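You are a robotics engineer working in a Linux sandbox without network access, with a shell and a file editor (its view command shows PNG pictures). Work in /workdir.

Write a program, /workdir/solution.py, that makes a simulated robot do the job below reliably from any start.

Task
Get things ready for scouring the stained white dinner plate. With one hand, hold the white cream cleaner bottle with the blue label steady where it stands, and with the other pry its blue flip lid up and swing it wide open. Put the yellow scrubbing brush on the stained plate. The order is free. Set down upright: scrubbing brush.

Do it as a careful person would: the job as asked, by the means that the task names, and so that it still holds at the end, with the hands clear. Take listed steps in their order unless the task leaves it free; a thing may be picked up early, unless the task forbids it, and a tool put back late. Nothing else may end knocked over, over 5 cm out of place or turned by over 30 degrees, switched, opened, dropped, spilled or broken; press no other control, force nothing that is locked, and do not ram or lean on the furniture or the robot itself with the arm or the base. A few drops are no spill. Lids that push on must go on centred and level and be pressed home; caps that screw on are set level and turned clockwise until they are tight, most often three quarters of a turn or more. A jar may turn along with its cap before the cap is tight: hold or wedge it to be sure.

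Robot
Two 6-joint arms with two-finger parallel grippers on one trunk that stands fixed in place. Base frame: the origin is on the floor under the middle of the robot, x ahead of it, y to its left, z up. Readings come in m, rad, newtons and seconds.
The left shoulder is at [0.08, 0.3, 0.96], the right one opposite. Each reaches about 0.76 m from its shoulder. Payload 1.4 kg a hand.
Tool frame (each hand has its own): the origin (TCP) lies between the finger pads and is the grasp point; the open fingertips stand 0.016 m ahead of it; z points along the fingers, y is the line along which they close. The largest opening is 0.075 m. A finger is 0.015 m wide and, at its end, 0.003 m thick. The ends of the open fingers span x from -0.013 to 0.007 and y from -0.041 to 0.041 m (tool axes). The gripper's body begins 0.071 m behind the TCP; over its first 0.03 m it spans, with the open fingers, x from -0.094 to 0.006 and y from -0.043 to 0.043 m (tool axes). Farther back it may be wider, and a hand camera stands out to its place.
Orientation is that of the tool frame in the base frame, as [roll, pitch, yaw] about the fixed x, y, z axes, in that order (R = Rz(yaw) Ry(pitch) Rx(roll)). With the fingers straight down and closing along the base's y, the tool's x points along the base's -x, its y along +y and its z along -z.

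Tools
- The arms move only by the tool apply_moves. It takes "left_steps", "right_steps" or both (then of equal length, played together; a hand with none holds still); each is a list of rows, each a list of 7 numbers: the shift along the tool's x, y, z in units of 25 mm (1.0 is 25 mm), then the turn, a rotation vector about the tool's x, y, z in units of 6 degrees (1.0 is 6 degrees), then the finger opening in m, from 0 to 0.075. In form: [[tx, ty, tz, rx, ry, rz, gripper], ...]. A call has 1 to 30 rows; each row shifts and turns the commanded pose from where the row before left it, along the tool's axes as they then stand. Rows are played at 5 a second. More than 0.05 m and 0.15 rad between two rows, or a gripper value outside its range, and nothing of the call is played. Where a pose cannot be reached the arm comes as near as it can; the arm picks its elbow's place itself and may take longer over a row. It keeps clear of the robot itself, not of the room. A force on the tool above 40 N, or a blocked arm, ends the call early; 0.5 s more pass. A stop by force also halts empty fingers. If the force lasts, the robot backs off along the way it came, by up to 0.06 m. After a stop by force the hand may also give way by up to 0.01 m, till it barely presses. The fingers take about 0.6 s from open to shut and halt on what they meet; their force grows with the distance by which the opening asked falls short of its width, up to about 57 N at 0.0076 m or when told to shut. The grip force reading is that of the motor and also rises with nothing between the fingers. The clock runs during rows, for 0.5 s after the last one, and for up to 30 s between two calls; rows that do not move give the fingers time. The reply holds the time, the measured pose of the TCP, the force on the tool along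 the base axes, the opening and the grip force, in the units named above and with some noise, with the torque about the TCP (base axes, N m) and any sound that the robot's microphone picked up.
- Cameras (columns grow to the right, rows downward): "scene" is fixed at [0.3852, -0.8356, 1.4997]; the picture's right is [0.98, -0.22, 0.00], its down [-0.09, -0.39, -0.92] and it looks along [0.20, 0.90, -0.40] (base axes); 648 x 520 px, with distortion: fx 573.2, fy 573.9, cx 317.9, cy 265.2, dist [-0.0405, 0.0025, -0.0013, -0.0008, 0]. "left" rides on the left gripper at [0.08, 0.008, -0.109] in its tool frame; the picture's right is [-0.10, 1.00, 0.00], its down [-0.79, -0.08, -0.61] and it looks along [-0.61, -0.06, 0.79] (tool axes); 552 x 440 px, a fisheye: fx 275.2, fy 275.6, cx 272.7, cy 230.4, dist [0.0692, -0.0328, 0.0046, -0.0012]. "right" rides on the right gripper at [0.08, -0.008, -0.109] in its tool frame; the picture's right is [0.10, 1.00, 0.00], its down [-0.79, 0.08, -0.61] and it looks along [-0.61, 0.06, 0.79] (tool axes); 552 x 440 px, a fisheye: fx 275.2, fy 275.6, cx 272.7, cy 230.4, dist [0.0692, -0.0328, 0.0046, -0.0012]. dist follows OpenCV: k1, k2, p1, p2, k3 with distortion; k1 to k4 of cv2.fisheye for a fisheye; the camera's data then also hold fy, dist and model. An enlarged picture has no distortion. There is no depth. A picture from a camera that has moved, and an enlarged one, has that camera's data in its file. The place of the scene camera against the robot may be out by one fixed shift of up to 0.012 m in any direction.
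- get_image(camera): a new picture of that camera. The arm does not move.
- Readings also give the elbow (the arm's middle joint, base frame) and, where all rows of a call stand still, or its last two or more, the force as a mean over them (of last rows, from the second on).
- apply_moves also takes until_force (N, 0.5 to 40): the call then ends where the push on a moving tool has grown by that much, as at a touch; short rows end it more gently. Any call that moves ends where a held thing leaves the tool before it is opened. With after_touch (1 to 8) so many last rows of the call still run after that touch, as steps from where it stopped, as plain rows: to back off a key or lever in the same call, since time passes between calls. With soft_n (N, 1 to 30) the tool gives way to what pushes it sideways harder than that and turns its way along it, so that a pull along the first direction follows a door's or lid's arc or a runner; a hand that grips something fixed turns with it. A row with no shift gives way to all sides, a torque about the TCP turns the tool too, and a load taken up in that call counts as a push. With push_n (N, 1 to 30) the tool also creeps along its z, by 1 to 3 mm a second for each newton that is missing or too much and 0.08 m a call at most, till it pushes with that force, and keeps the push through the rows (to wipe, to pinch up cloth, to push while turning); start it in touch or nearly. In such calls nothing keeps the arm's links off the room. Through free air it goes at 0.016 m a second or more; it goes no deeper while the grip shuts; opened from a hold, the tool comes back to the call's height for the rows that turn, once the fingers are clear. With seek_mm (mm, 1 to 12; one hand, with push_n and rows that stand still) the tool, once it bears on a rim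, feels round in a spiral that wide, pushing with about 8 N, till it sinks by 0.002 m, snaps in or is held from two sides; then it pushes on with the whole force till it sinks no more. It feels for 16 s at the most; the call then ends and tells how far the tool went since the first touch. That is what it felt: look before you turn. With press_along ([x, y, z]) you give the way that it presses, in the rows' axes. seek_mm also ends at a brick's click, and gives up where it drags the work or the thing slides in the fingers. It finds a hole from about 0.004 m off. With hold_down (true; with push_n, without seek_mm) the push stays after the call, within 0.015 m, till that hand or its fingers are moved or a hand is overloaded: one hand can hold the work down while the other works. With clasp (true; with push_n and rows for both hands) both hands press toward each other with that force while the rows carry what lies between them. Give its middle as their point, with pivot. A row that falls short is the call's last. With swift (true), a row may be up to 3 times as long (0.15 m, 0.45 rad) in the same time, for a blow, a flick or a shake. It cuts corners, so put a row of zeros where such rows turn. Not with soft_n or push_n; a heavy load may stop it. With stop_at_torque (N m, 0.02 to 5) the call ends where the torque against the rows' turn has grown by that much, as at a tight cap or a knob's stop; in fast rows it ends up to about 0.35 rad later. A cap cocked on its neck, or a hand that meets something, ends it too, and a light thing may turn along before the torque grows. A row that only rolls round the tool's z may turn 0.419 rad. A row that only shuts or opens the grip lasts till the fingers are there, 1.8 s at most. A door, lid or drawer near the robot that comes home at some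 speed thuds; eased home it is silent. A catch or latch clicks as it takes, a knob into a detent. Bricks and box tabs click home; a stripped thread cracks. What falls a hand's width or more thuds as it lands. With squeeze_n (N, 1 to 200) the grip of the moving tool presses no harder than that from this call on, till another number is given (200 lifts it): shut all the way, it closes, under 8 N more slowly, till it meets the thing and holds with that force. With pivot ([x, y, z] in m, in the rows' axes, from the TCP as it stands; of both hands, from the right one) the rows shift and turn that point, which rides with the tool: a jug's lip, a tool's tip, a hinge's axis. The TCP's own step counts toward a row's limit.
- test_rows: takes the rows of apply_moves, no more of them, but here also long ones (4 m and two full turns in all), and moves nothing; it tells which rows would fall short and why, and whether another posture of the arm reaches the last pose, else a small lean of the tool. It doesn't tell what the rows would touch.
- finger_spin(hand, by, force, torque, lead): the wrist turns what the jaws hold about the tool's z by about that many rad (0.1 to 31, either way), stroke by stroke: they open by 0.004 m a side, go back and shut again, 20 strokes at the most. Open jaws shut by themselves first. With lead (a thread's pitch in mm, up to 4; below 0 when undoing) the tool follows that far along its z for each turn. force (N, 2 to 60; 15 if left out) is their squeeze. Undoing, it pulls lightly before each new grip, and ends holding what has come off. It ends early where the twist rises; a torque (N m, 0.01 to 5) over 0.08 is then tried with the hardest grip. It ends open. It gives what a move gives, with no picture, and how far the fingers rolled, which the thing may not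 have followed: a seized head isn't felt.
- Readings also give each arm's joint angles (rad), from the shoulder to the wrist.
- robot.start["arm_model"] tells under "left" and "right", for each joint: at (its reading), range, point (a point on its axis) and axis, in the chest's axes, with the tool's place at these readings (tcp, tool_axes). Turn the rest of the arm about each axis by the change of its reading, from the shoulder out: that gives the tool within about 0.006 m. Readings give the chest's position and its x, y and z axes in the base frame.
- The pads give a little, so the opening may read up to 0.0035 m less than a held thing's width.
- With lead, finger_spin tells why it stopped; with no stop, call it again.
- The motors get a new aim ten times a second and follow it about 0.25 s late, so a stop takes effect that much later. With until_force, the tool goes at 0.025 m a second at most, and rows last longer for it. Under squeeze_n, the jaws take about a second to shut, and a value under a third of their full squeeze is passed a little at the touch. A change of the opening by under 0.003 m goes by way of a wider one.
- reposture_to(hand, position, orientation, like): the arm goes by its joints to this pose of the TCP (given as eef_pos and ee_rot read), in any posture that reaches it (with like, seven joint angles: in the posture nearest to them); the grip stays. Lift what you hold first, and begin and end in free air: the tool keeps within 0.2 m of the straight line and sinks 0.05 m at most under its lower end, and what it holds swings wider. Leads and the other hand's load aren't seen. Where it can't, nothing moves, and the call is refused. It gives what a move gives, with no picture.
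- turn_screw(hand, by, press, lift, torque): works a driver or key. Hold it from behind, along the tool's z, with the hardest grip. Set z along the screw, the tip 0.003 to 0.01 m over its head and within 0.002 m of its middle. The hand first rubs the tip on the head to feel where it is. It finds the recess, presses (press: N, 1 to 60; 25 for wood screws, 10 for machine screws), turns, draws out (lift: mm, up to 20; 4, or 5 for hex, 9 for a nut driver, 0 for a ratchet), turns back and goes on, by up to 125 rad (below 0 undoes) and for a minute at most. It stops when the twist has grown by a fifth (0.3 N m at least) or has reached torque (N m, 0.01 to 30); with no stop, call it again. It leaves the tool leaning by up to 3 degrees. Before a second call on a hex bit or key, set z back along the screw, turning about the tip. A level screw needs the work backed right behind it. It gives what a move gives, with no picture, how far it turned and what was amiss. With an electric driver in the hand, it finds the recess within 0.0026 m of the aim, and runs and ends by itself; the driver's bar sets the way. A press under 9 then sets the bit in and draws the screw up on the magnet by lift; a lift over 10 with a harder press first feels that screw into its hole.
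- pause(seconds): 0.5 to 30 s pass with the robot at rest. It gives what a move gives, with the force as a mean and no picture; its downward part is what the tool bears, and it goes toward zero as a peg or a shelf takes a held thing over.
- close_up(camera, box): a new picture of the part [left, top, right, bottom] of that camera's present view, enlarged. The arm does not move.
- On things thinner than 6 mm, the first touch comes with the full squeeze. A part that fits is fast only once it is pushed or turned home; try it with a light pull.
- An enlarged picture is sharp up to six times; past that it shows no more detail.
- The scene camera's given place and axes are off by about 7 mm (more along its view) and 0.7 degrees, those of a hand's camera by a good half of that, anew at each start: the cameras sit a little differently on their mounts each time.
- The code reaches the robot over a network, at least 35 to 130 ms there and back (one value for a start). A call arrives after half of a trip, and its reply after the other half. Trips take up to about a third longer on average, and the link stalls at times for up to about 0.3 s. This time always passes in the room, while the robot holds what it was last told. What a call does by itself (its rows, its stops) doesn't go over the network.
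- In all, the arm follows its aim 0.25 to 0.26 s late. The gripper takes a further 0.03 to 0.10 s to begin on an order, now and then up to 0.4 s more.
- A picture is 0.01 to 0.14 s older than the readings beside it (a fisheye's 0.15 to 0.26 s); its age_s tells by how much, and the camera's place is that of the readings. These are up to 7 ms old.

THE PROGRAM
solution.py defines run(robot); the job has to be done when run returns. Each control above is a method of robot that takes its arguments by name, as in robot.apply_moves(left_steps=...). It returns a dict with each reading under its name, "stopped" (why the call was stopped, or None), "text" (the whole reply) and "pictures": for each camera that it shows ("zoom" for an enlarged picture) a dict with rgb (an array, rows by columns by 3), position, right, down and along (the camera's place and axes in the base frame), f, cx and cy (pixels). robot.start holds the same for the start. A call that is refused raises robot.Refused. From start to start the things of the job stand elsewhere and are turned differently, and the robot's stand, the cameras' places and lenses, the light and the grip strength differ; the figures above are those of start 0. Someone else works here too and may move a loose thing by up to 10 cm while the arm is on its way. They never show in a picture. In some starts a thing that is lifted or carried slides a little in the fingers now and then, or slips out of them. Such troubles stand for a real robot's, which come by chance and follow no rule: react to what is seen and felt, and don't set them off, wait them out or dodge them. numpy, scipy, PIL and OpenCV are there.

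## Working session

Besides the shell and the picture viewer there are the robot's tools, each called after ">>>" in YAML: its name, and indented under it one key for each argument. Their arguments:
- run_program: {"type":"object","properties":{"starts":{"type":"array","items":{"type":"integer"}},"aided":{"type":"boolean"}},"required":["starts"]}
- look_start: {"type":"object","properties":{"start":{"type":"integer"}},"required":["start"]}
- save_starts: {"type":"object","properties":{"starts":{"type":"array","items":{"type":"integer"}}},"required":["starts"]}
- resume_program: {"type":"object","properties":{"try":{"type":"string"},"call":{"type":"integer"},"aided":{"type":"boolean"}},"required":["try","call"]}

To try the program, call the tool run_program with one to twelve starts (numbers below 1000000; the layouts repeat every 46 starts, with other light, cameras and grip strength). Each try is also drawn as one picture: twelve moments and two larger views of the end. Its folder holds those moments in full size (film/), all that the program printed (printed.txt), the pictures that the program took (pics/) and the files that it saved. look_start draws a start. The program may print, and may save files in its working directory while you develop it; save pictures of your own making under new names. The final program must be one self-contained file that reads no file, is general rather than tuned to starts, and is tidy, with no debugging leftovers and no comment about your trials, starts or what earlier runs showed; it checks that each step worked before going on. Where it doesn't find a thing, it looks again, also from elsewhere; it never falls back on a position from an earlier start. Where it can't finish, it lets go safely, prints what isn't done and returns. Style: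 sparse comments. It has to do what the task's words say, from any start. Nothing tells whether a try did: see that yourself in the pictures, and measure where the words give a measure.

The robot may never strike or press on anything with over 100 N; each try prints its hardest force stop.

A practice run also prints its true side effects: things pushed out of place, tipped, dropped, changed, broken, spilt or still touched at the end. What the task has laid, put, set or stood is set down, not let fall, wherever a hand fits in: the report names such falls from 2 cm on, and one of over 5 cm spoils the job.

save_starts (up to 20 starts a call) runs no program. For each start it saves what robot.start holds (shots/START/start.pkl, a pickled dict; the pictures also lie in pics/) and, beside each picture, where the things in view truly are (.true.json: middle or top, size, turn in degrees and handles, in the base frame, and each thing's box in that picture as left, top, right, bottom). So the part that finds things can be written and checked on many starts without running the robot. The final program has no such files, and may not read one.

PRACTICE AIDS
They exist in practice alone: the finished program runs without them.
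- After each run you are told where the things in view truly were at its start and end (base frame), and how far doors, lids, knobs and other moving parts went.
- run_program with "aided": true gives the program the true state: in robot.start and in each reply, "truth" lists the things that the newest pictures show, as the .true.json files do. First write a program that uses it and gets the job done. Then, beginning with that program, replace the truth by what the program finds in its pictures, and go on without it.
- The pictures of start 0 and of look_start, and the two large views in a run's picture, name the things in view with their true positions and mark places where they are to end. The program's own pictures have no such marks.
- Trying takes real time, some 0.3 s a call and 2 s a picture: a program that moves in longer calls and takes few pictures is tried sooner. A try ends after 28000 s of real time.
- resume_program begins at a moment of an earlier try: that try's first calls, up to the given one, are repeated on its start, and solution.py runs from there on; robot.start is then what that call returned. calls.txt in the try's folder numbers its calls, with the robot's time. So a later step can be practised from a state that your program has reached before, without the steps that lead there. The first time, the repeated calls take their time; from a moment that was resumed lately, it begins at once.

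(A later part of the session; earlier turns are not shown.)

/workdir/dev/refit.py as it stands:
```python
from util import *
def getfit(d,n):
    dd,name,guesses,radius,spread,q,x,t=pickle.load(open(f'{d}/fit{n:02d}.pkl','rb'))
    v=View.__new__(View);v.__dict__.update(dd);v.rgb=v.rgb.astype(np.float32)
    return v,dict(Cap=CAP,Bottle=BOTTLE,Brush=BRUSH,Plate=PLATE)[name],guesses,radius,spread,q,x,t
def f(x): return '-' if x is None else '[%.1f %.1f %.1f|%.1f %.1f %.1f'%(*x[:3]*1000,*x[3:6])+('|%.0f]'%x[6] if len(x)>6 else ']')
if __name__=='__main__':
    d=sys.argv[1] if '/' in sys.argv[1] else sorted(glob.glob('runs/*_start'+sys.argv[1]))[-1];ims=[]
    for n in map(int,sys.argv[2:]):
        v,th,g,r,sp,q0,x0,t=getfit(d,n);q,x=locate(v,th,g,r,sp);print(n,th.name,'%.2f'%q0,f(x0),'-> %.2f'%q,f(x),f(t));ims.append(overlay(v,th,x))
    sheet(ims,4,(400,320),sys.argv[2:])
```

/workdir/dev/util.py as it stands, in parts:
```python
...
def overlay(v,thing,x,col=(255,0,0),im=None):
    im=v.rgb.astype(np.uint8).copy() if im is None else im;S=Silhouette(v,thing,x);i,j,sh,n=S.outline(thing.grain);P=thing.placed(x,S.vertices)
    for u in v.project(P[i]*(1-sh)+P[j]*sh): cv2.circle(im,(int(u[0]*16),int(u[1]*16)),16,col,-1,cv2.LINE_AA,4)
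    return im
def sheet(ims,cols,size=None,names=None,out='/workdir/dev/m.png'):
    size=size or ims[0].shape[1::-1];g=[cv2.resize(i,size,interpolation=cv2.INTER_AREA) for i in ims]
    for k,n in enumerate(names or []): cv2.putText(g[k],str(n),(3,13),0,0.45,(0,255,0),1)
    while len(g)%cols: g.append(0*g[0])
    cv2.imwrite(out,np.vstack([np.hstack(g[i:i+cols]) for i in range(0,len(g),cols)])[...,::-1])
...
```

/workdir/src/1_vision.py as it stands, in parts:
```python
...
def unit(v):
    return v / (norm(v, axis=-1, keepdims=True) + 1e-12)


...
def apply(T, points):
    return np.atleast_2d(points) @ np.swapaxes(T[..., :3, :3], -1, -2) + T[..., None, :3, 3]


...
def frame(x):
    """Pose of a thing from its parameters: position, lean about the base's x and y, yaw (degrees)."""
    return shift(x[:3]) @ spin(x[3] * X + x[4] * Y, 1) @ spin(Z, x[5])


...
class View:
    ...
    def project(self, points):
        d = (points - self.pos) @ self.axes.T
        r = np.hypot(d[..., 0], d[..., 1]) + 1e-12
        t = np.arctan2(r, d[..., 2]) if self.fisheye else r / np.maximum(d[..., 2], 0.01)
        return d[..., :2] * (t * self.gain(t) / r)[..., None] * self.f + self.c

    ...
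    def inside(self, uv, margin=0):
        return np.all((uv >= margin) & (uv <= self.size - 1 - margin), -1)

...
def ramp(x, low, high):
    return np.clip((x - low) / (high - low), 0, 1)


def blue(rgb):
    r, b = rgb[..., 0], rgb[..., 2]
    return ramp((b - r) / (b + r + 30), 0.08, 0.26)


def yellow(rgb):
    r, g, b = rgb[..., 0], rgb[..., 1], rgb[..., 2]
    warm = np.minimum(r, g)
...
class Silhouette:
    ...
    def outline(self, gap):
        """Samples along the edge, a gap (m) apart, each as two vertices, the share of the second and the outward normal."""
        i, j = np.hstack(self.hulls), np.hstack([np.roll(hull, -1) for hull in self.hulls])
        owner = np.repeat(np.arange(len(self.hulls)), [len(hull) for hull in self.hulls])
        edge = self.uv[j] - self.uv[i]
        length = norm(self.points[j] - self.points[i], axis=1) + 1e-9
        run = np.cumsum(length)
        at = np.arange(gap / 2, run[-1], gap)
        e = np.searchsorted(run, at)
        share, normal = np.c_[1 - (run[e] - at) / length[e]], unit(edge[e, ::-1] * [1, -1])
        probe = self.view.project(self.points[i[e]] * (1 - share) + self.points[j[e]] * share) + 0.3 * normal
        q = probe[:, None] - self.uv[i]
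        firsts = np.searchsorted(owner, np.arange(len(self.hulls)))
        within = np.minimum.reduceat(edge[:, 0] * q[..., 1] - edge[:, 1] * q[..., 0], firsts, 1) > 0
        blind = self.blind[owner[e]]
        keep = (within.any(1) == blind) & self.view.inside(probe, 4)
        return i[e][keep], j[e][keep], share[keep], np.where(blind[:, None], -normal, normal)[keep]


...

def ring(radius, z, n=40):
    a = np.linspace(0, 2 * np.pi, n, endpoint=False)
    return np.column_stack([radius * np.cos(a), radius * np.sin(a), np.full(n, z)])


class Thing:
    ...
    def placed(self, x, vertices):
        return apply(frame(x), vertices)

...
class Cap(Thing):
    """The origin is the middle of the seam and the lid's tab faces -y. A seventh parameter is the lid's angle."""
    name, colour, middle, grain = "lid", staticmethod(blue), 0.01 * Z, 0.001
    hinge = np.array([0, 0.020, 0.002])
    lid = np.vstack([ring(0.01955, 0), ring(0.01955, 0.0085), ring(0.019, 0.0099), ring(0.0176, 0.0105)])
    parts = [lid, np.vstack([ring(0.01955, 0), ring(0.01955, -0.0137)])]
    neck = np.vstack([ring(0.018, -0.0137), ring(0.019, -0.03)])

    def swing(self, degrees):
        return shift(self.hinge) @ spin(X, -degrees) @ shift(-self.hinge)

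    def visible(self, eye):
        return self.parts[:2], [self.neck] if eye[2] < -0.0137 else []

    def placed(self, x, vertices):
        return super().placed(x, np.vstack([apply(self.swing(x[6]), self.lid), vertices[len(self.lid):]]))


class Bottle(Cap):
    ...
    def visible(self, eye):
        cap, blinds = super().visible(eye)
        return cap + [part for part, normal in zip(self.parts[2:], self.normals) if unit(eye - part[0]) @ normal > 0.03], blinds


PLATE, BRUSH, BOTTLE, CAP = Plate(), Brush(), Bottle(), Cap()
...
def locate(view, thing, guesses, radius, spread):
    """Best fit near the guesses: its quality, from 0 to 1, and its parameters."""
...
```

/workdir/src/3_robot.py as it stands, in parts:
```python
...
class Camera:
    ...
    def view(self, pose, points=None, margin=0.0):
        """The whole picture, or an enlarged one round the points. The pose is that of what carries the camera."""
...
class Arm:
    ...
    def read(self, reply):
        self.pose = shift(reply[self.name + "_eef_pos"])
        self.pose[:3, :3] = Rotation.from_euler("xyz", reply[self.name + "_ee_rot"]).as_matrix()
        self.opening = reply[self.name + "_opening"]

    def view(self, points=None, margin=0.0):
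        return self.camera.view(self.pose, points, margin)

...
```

View /workdir/dev/m.png

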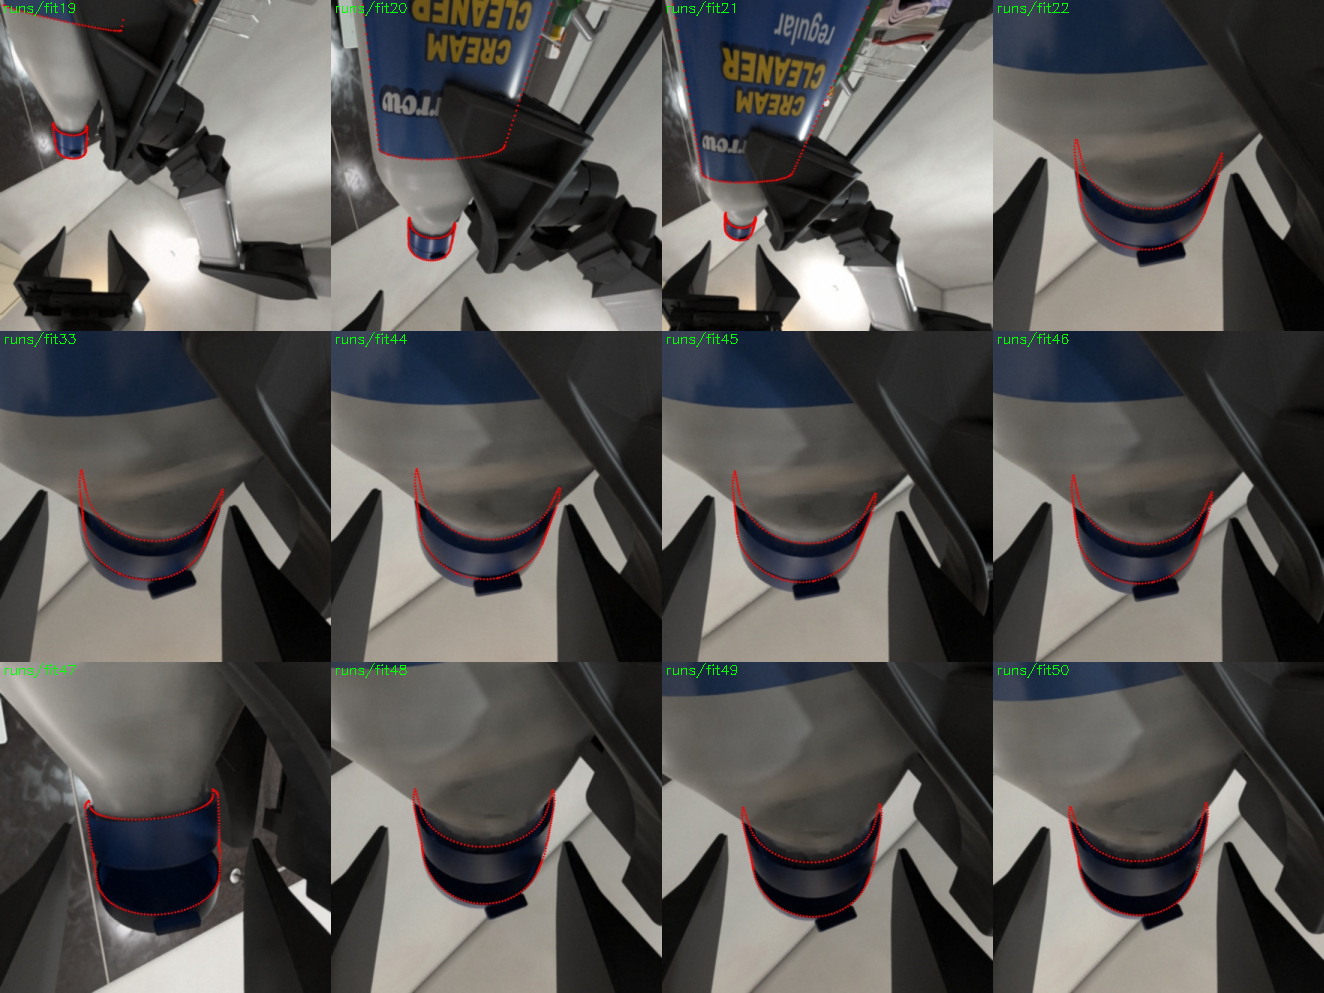

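View /workdir/runs/030_start8/film.png

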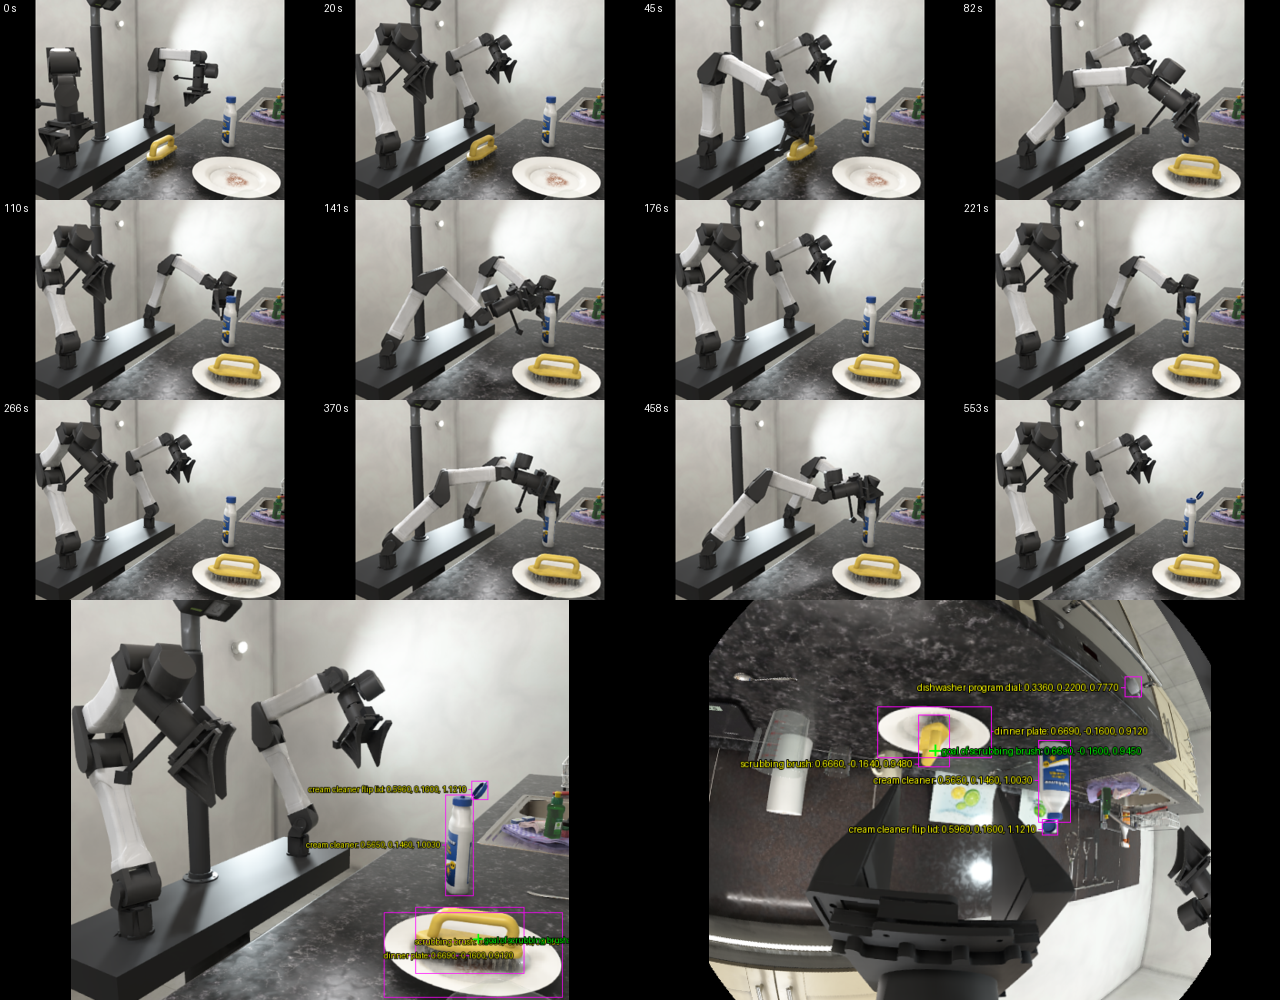

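```bash
cd /workdir && cat > dev/t8.py <<'E'
from refit import *
ims=[]
for d,n in(('030_start8',44),('030_start8',47),('030_start8',49),('030_start10',26),('030_start16',36),('030_start21',24)):
    try: v,th,g,r,sp,q0,x0,t=getfit('runs/'+d,n)
    except Exception as e: print(e);continue
    print(d,n,th.name,q0)
    rgb=v.rgb;R,G,B=rgb[...,0],rgb[...,1],rgb[...,2]
    k=(B-R)/(B+R+30)
    ims+= [np.clip(255*(rgb/255)**0.6,0,255).astype(np.uint8), np.repeat(np.clip((k+0.1)/0.4*255,0,255).astype(np.uint8)[...,None],3,2)]
    if n==44:
        for y in range(380,470,8): print(y,rgb[y,260].round(),k[y,260].round(2))
sheet(ims,4,(400,360))
E
python dev/t8.py
```

```text
030_start8 44 lid 0.4194774798921634
380 [72. 73. 84.] 0.06
388 [71. 73. 89.] 0.09
396 [60. 65. 86.] 0.15
404 [45. 52. 75.] 0.2
412 [ 2.  6. 19.] 0.33
420 [ 2.  6. 20.] 0.35
428 [ 2.  8. 21.] 0.36
436 [37. 39. 55.] 0.15
444 [166. 158. 148.] -0.05
452 [166. 159. 149.] -0.05
460 [167. 160. 149.] -0.05
468 [165. 157. 147.] -0.05
030_start8 47 lid 0.7602023954815492
030_start8 49 lid 0.5172872301082273
030_start10 26 lid 0.6553178923994842
030_start16 36 lid 0.7209736373523543
030_start21 24 lid 0.6730759103314801
```

View /workdir/dev/m.png

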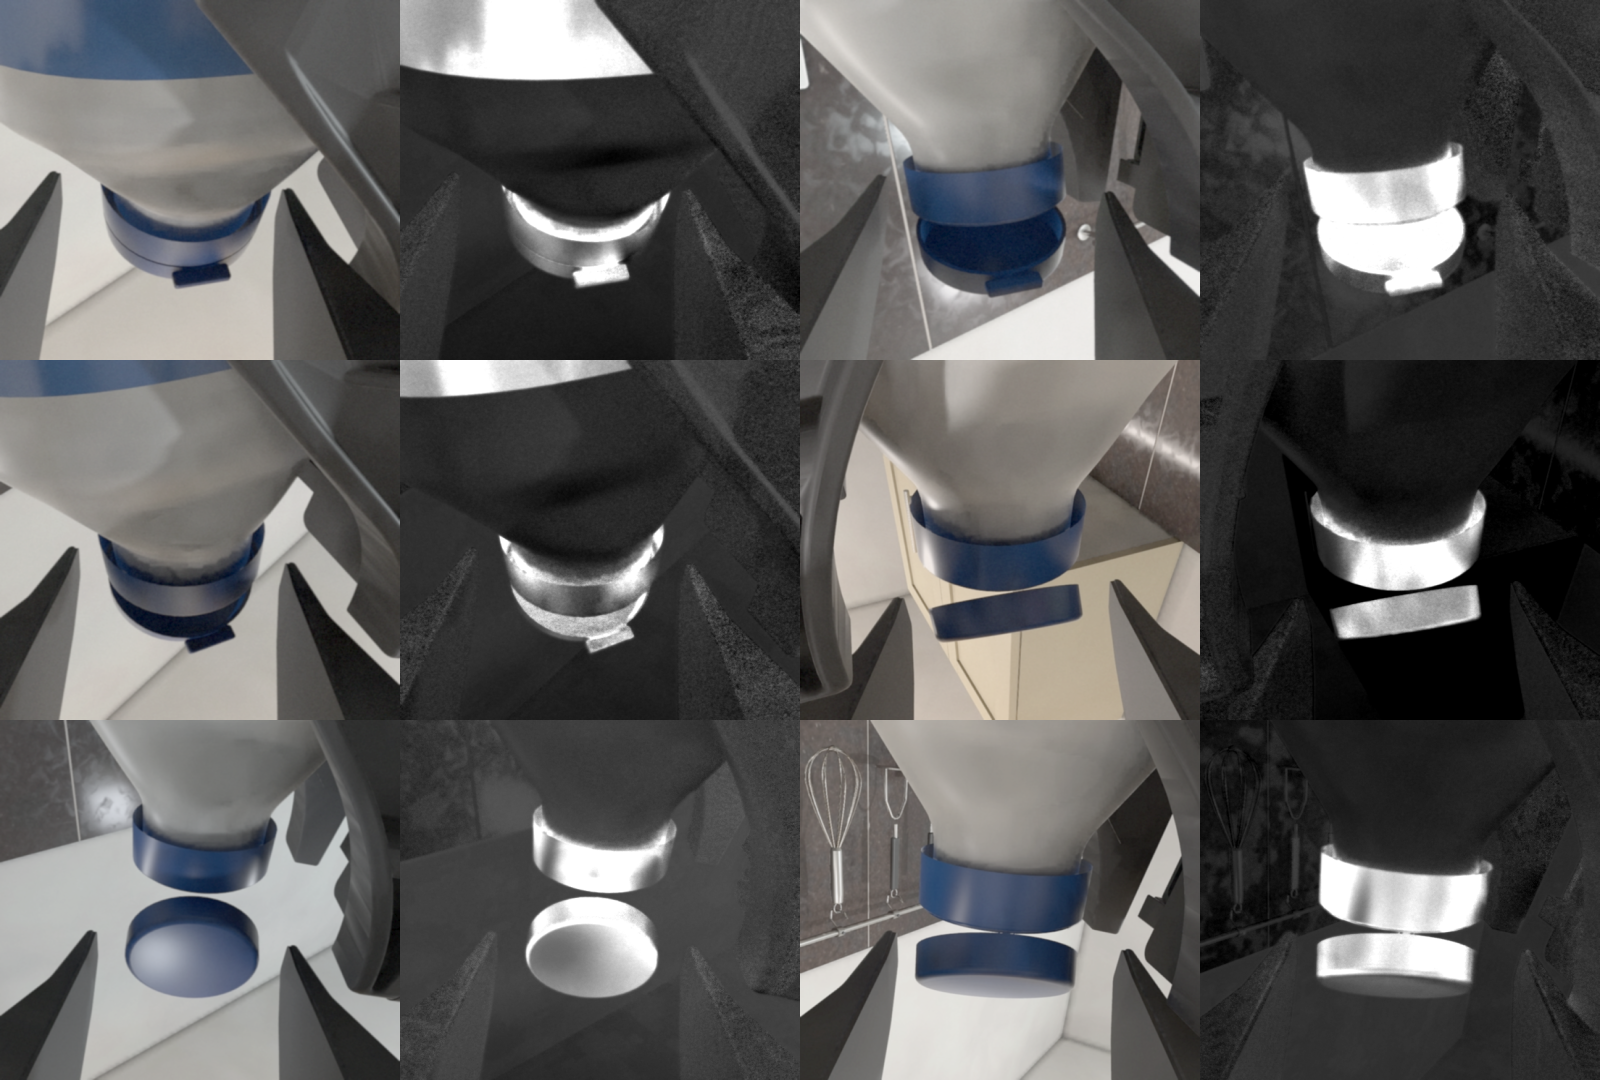

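```bash
cd /workdir && cat > dev/t9.py <<'E'
from refit import *
def oval(a,b,z,p=2.6,n=40):
    c,s=ring(1,0,n).T[:2];return np.column_stack([a*np.sign(c)*abs(c)**(2/p),b*np.sign(s)*abs(s)**(2/p),np.full(n,z)])
ims=[]
for d,n in(('030_start8',47),('030_start10',26),('030_start21',24),('030_start8',51),('030_start8',57),('030_start16',36)):
    v,th,g,r,sp,q0,x0,t=getfit('runs/'+d,n)
    im=np.clip(255*(v.rgb/255)**0.6,0,255).astype(np.uint8).copy()
    for a,b,z,p in((.0155,.0155,-.0137,2),(.0165,.016,-.02,2),(.023,.018,-.03,2.1),(.031,.021,-.042,2.3),(.038,.023,-.056,2.5),(.04,.0234,-.07,2.6)):
        uv=v.project(apply(frame(x0),oval(a,b,z,p)));cv2.polylines(im,[np.round(uv*16).astype(np.int32)],True,(255,0,0),1,cv2.LINE_AA,4)
    tab=np.array(list(product((-.0065,.0065),(-.018,-.0235),(.006,.009))))
    uv=v.project(apply(frame(x0)@CAP.swing(t[6]),tab)).astype(np.float32);cv2.polylines(im,[np.round(cv2.convexHull(uv)*16).astype(np.int32)],True,(0,255,0),1,cv2.LINE_AA,4)
    ims.append(im)
sheet(ims,3,(520,480))
E
python dev/t9.py
```

```text
(no output)
```

View /workdir/dev/m.png

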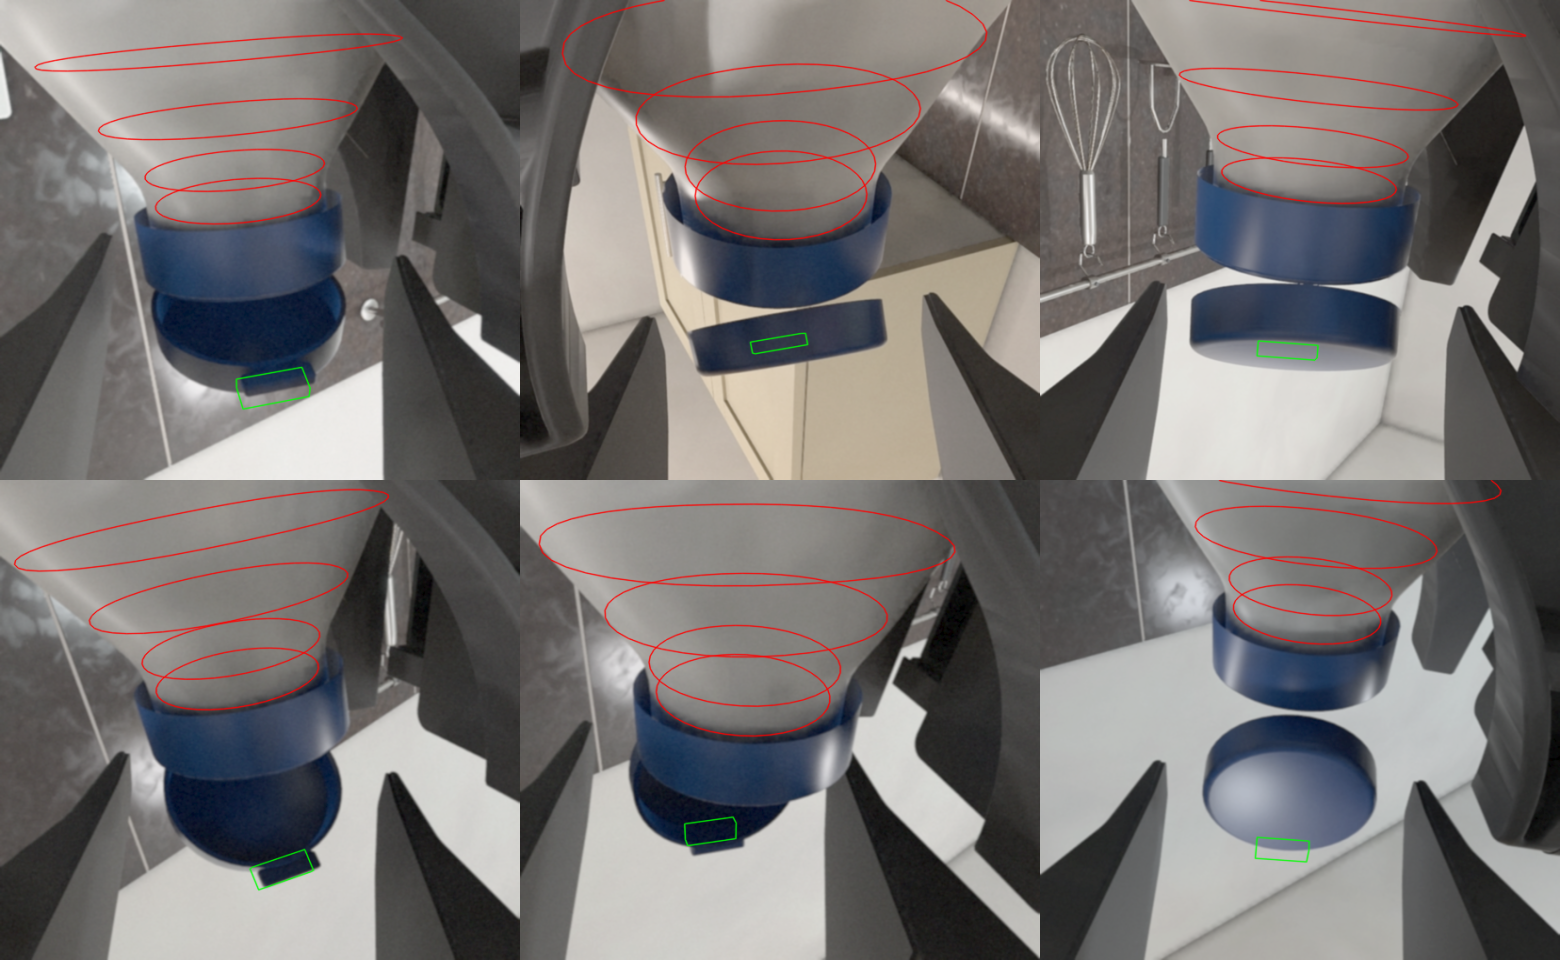

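```bash
cd /workdir && cp -r src src_v1 && python - <<'E'
import re
s=open('src/1_vision.py').read()
s=s.replace('''    r, b = rgb[..., 0], rgb[..., 2]
    return ramp((b - r) / (b + r + 30), 0.08, 0.26)
''','''    r, b = rgb[..., 0], rgb[..., 2]
    grey = (abs(b - r) < 0.15 * r) & (r > 50)
    if grey.any():
        b = b * np.median(r[grey] / b[grey])
    return ramp((b - r) / (b + r + 30), 0.05, 0.17)
''')
s=s.replace('''def ring(radius, z, n=40):
    a = np.linspace(0, 2 * np.pi, n, endpoint=False)
    return np.column_stack([radius * np.cos(a), radius * np.sin(a), np.full(n, z)])
''','''def ring(radius, z, n=40):
    a = np.linspace(0, 2 * np.pi, n, endpoint=False)
    return np.column_stack([np.column_stack([np.cos(a), np.sin(a)]) * radius, np.full(n, z)])
''')
s=s.replace('''    parts = [lid, np.vstack([ring(0.01955, 0), ring(0.01955, -0.0137)])]
    neck = np.vstack([ring(0.018, -0.0137), ring(0.019, -0.03)])
''','''    tab = np.array(list(product((-0.006, 0.006), (-0.018, -0.0235), (0.003, 0.005))))
    parts = [lid, tab, np.vstack([ring(0.01955, 0), ring(0.01955, -0.0137)])]
    neck = np.vstack([ring(0.0168, -0.0137), ring(0.0175, -0.03)])
    shoulder = np.vstack([ring(0.017, -0.018), ring([0.0325, 0.0225], -0.042), ring([0.039, 0.0245], -0.056)])
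''')
s=s.replace('''        return self.parts[:2], [self.neck] if eye[2] < -0.0137 else []
''','''        return self.parts[:3], [self.neck, self.shoulder] if eye[2] < -0.0137 else []
''')
s=s.replace('''        return super().placed(x, np.vstack([apply(self.swing(x[6]), self.lid), vertices[len(self.lid):]]))
''','''        n = len(self.lid) + len(self.tab)
        return super().placed(x, np.vstack([apply(self.swing(x[6]), vertices[:n]), vertices[n:]]))
''')
s=s.replace('''        return cap + [part for part, normal in zip(self.parts[2:], self.normals) if unit(eye - part[0]) @ normal > 0.03], blinds
''','''        labels = [part for part, normal in zip(self.parts[3:], self.normals) if unit(eye - part[0]) @ normal > 0.03]
        return cap + labels, blinds[:1]
''')
open('src/1_vision.py','w').write(s)
E
cat > dev/t10.py <<'E'
from refit import *
import os
def items(pat,kind):
    for d in sorted(glob.glob(pat)):
        for fn in sorted(glob.glob(d+'/fit*.pkl'),key=lambda s:int(s.split('fit')[-1][:-4])):
            n=int(fn.split('fit')[-1][:-4]);r=getfit(d,n)
            if r[1] is kind: yield (d,n)+r
if __name__=='__main__':
  for d in sorted(glob.glob(sys.argv[1])):
    o=[]
    for _,n,v,th,g,r,sp,q0,x0,t in items(d,CAP):
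        if abs(t[6]-g[0][6])>45: continue
        q,x=locate(v,th,g,r,sp);o.append(f'{n}:{t[6]:.0f}>{x0[6]:.0f}>{x[6]:.0f}(q{q0*100:.0f}>{q*100:.0f},dz{(x[2]-x0[2])*1000:.0f})')
    if o: print(d[5:],' '.join(o))
E
time python dev/t10.py 'runs/030_*'
```

```text
030_start10 20:-0>-1>-1(q79>70,dz0) 21:-0>-1>-1(q79>70,dz0) 22:-0>-1>-1(q76>70,dz1) 23:26>25>25(q57>64,dz-0) 24:25>25>25(q81>69,dz-0) 25:25>26>25(q79>69,dz0) 26:45>46>48(q66>70,dz-3) 27:45>44>44(q78>75,dz0) 28:45>42>43(q71>69,dz0) 29:66>49>50(q55>57,dz-2) 30:66>53>52(q68>63,dz1) 31:66>48>64(q68>72,dz1) 32:88>89>90(q54>71,dz-0) 33:88>87>85(q90>89,dz-0) 34:88>84>84(q89>89,dz-0) 35:121>119>120(q64>72,dz0) 36:121>122>119(q79>70,dz-0) 37:121>124>125(q83>71,dz0) 38:142>142>145(q75>72,dz-0)
030_start16 26:-0>-0>-0(q96>97,dz0) 27:-0>-0>-0(q96>98,dz-0) 28:-0>-0>-0(q96>94,dz-0) 29:16>17>15(q81>68,dz-0) 30:16>11>16(q70>78,dz-0) 31:16>14>14(q75>67,dz-0) 32:16>16>16(q81>71,dz0) 33:50>49>53(q72>73,dz-1) 34:50>46>46(q74>79,dz-0) 35:50>48>48(q77>82,dz0) 36:84>82>83(q72>71,dz-0) 37:84>83>82(q92>91,dz0) 38:84>81>81(q89>90,dz0) 39:118>117>111(q86>77,dz-0) 40:118>118>118(q88>86,dz-0) 41:118>119>119(q88>88,dz-0) 42:143>142>145(q84>76,dz0)
030_start21 19:-0>-1>-1(q83>69,dz-0) 20:-0>-1>-1(q84>71,dz0) 21:-0>-1>-1(q85>71,dz0) 22:35>40>39(q62>69,dz-3) 23:35>33>34(q69>65,dz1) 24:35>34>34(q67>65,dz0) 25:35>33>34(q75>66,dz0) 26:70>62>70(q56>63,dz5) 27:70>63>67(q67>66,dz-0) 28:70>65>67(q68>64,dz-0) 29:70>64>67(q65>65,dz-0) 30:105>100>103(q62>67,dz-0) 31:105>106>105(q81>73,dz0) 32:105>107>102(q83>72,dz-0) 33:139>136>142(q79>77,dz0) 34:139>137>139(q80>70,dz-0) 35:139>141>139(q78>70,dz-0) 36:144>141>145(q79>72,dz0)
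030_start29 18:-0>-1>-1(q68>65,dz-2) 19:24>24>22(q85>74,dz1) 20:24>12>25(q57>62,dz-0) 21:24>11>7(q76>66,dz-1) 22:24>10>8(q74>66,dz0) 23:47>33>44(q82>81,dz0) 24:47>36>39(q49>58,dz-2) 25:47>36>43(q53>58,dz-3) 26:72>67>62(q70>70,dz0) 27:72>70>71(q66>72,dz1) 28:72>72>72(q67>67,dz0)
030_start8 22:-0>-0>-0(q39>58,dz5) 33:-0>-0>-0(q37>58,dz5) 44:-0>-0>-0(q42>57,dz5) 45:-0>-0>-0(q44>56,dz5) 46:-0>-0>-0(q46>56,dz-0) 47:22>8>21(q76>69,dz1) 48:22>12>11(q54>63,dz0) 49:22>12>11(q52>61,dz1) 50:22>13>12(q52>62,dz1) 51:46>31>40(q78>68,dz0) 52:46>31>45(q45>57,dz1) 53:46>31>45(q48>57,dz2) 54:72>69>69(q72>68,dz0) 55:72>73>71(q68>68,dz0) 56:72>70>73(q62>65,dz1) 57:83>81>85(q71>69,dz-3) 58:83>83>82(q72>67,dz0) 59:83>85>84(q62>60,dz0) 60:91>95>93(q75>68,dz-1) 61:91>95>92(q64>64,dz1) 62:92>95>93(q58>60,dz1) 63:102>106>103(q74>63,dz-1) 64:102>105>103(q55>59,dz1) 65:114>119>114(q75>64,dz-1) 66:114>117>115(q42>51,dz-0) 67:125>129>128(q76>67,dz0)
real	0m7.219s
user	0m7.304s
sys	0m0.099s
```

```bash
cd /workdir && cat > dev/t11.py <<'E'
from refit import *
ims=[];names=[]
for a in sys.argv[1:]:
    s,n=a.split(':');d=sorted(glob.glob('runs/*_start'+s))[-1] if '_' not in s else 'runs/'+s
    v,th,g,r,sp,q0,x0,t=getfit(d,int(n));q,x=locate(v,th,g,r,sp)
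    im=np.clip(255*(v.rgb/255)**0.6,0,255).astype(np.uint8).copy()
    ims.append(overlay(v,th,x,im=im));names.append(f'{a} q{q:.2f} {x[6] if len(x)>6 else 0:.0f}')
sheet(ims,3,(520,480),names)
E
python dev/t11.py 21:19 10:24 8:44 8:49 29:21 8:66
```

```text
(no output)
```

View /workdir/dev/m.png

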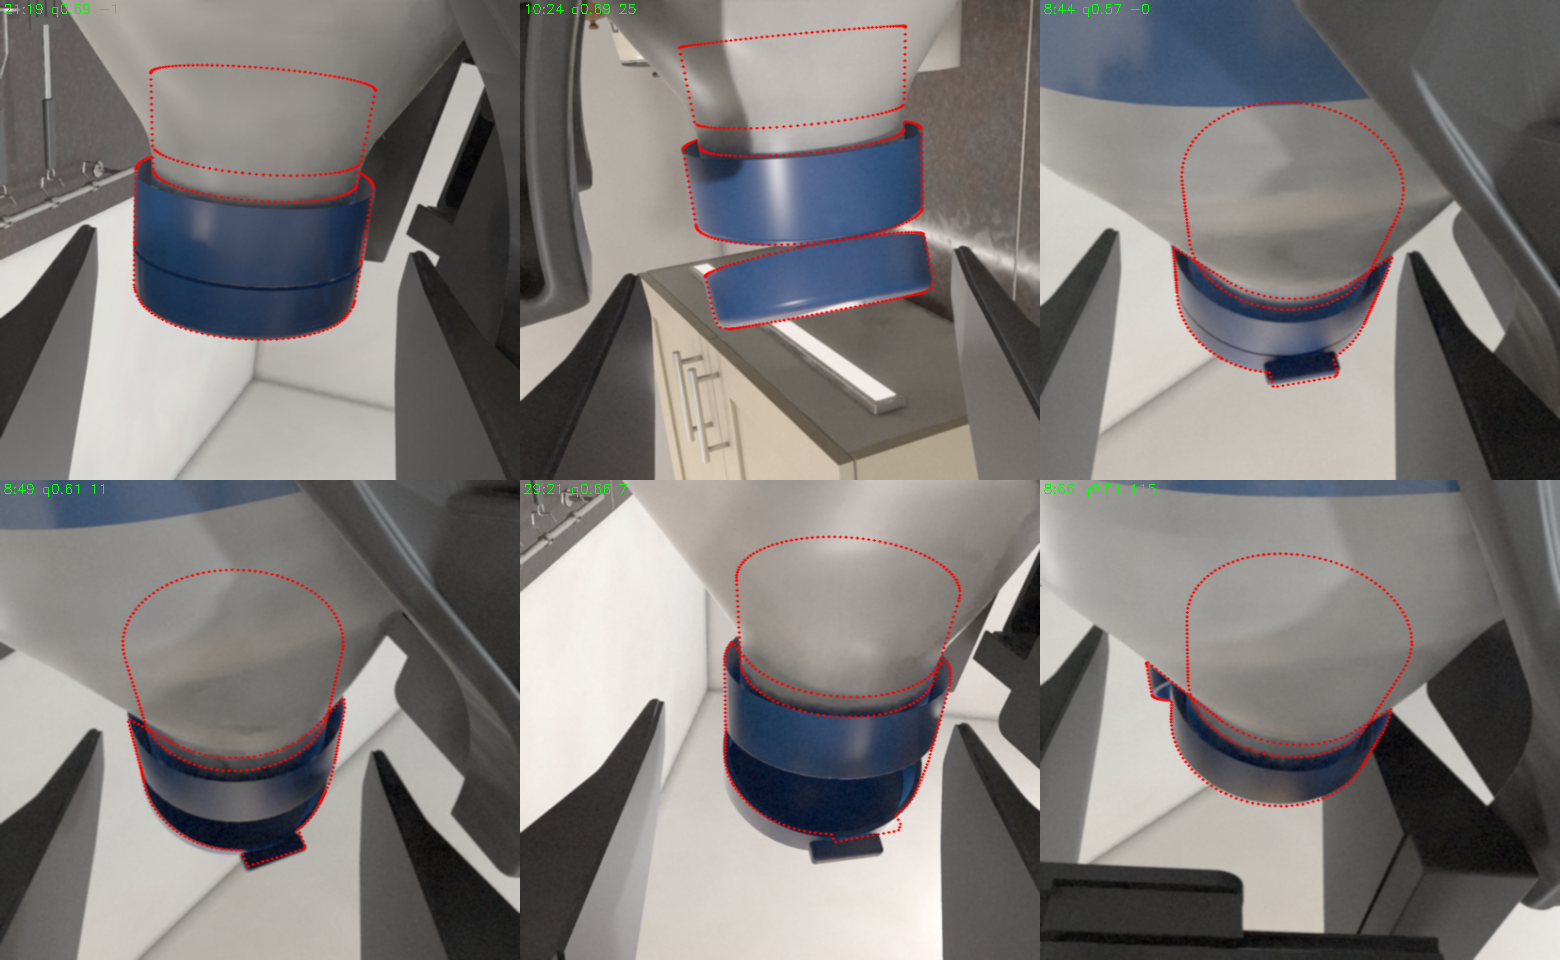

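```bash
cd /workdir && python - <<'E'
s=open('src/1_vision.py').read()
s=s.replace('''        keep = (within.any(1) == blind) & self.view.inside(probe, 4)
''','''        keep = (within.any(1) == blind) & ~within[:, self.blind].any(1) & self.view.inside(probe, 4)
''')
open('src/1_vision.py','w').write(s)
E
python dev/t10.py 'runs/030_*' | cut -c1-420; grep -n "c1[34][0-9]" runs/030_start29/dbg.txt | cut -c1-160; sed -n 136,146p runs/030_start29/calls.txt | cut -c1-200
```

```text
030_start10 20:-0>-1>-1(q79>90,dz0) 21:-0>-1>-1(q79>90,dz0) 22:-0>-1>-1(q76>90,dz1) 23:26>25>25(q57>78,dz1) 24:25>25>25(q81>83,dz-0) 25:25>26>25(q79>83,dz0) 26:45>46>48(q66>82,dz-3) 27:45>44>44(q78>86,dz0) 28:45>42>43(q71>82,dz0) 29:66>49>52(q55>67,dz-2) 30:66>53>52(q68>77,dz1) 31:66>48>64(q68>86,dz1) 32:88>89>90(q54>83,dz-0) 33:88>87>85(q90>89,dz-0) 34:88>84>84(q89>89,dz-0) 35:121>119>120(q64>84,dz-0) 36:121>122>119
030_start16 26:-0>-0>-0(q96>97,dz0) 27:-0>-0>-0(q96>98,dz-0) 28:-0>-0>-0(q96>94,dz-0) 29:16>17>13(q81>87,dz0) 30:16>11>16(q70>78,dz-0) 31:16>14>14(q75>80,dz-0) 32:16>16>16(q81>87,dz0) 33:50>49>53(q72>81,dz-1) 34:50>46>46(q74>79,dz-0) 35:50>48>48(q77>82,dz0) 36:84>82>83(q72>84,dz-0) 37:84>83>82(q92>91,dz0) 38:84>81>81(q89>90,dz0) 39:118>117>114(q86>90,dz-0) 40:118>118>118(q88>86,dz-0) 41:118>119>119(q88>88,dz-0) 42:14
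030_start21 19:-0>-1>-1(q83>91,dz-0) 20:-0>-1>-1(q84>91,dz0) 21:-0>-1>-1(q85>93,dz0) 22:35>40>37(q62>85,dz-3) 23:35>33>33(q69>77,dz1) 24:35>34>34(q67>79,dz0) 25:35>33>34(q75>75,dz0) 26:70>62>63(q56>73,dz1) 27:70>63>67(q67>78,dz-0) 28:70>65>67(q68>76,dz-0) 29:70>64>67(q65>78,dz-0) 30:105>100>103(q62>78,dz-0) 31:105>106>106(q81>88,dz0) 32:105>107>103(q83>86,dz-0) 33:139>136>142(q79>90,dz0) 34:139>137>141(q80>85,dz0) 35
030_start29 18:-0>-1>-1(q68>83,dz-2) 19:24>24>22(q85>92,dz1) 20:24>12>21(q57>72,dz-1) 21:24>11>7(q76>83,dz-1) 22:24>10>8(q74>82,dz0) 23:47>33>44(q82>91,dz0) 24:47>36>40(q49>72,dz-2) 25:47>36>43(q53>72,dz-3) 26:72>67>71(q70>88,dz-0) 27:72>70>71(q66>85,dz1) 28:72>72>72(q67>85,dz0)
030_start8 22:-0>-0>-0(q39>69,dz2) 33:-0>-0>-0(q37>69,dz-0) 44:-0>-0>-0(q42>72,dz3) 45:-0>-0>-0(q44>71,dz5) 46:-0>-0>-0(q46>74,dz4) 47:22>8>21(q76>88,dz1) 48:22>12>11(q54>77,dz1) 49:22>12>11(q52>76,dz1) 50:22>13>11(q52>75,dz1) 51:46>31>31(q78>83,dz0) 52:46>31>46(q45>71,dz2) 53:46>31>46(q48>72,dz2) 54:72>69>70(q72>85,dz0) 55:72>73>72(q68>86,dz1) 56:72>70>72(q62>84,dz1) 57:83>81>84(q71>88,dz-3) 58:83>83>82(q72>87,dz0) 
47:fit27 c135 Cap q0.66 [534 69 1086|-2.2 5.9 338.4|70] true [521 79 1106|0.0 0.0 -22.0|72]
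49:fit28 c142 Cap q0.67 [534 70 1085|-1.9 5.7 338.7|72] true [521 79 1106|0.0 0.0 -22.0|72]
50:c143 apply_moves stopped in row 2 (right hand): the arm was blocked (hand on the other arm); the commanded pose is now the measured one []
136 201.5 s apply_moves
137 203.8 s apply_moves
138 204.8 s apply_moves
139 207.2 s apply_moves
140 208.2 s apply_moves
141 210.6 s apply_moves
142 210.6 s close_up
143 212.1 s apply_moves
144 213.3 s apply_moves
145 215.4 s apply_moves
146 220.4 s apply_moves
```

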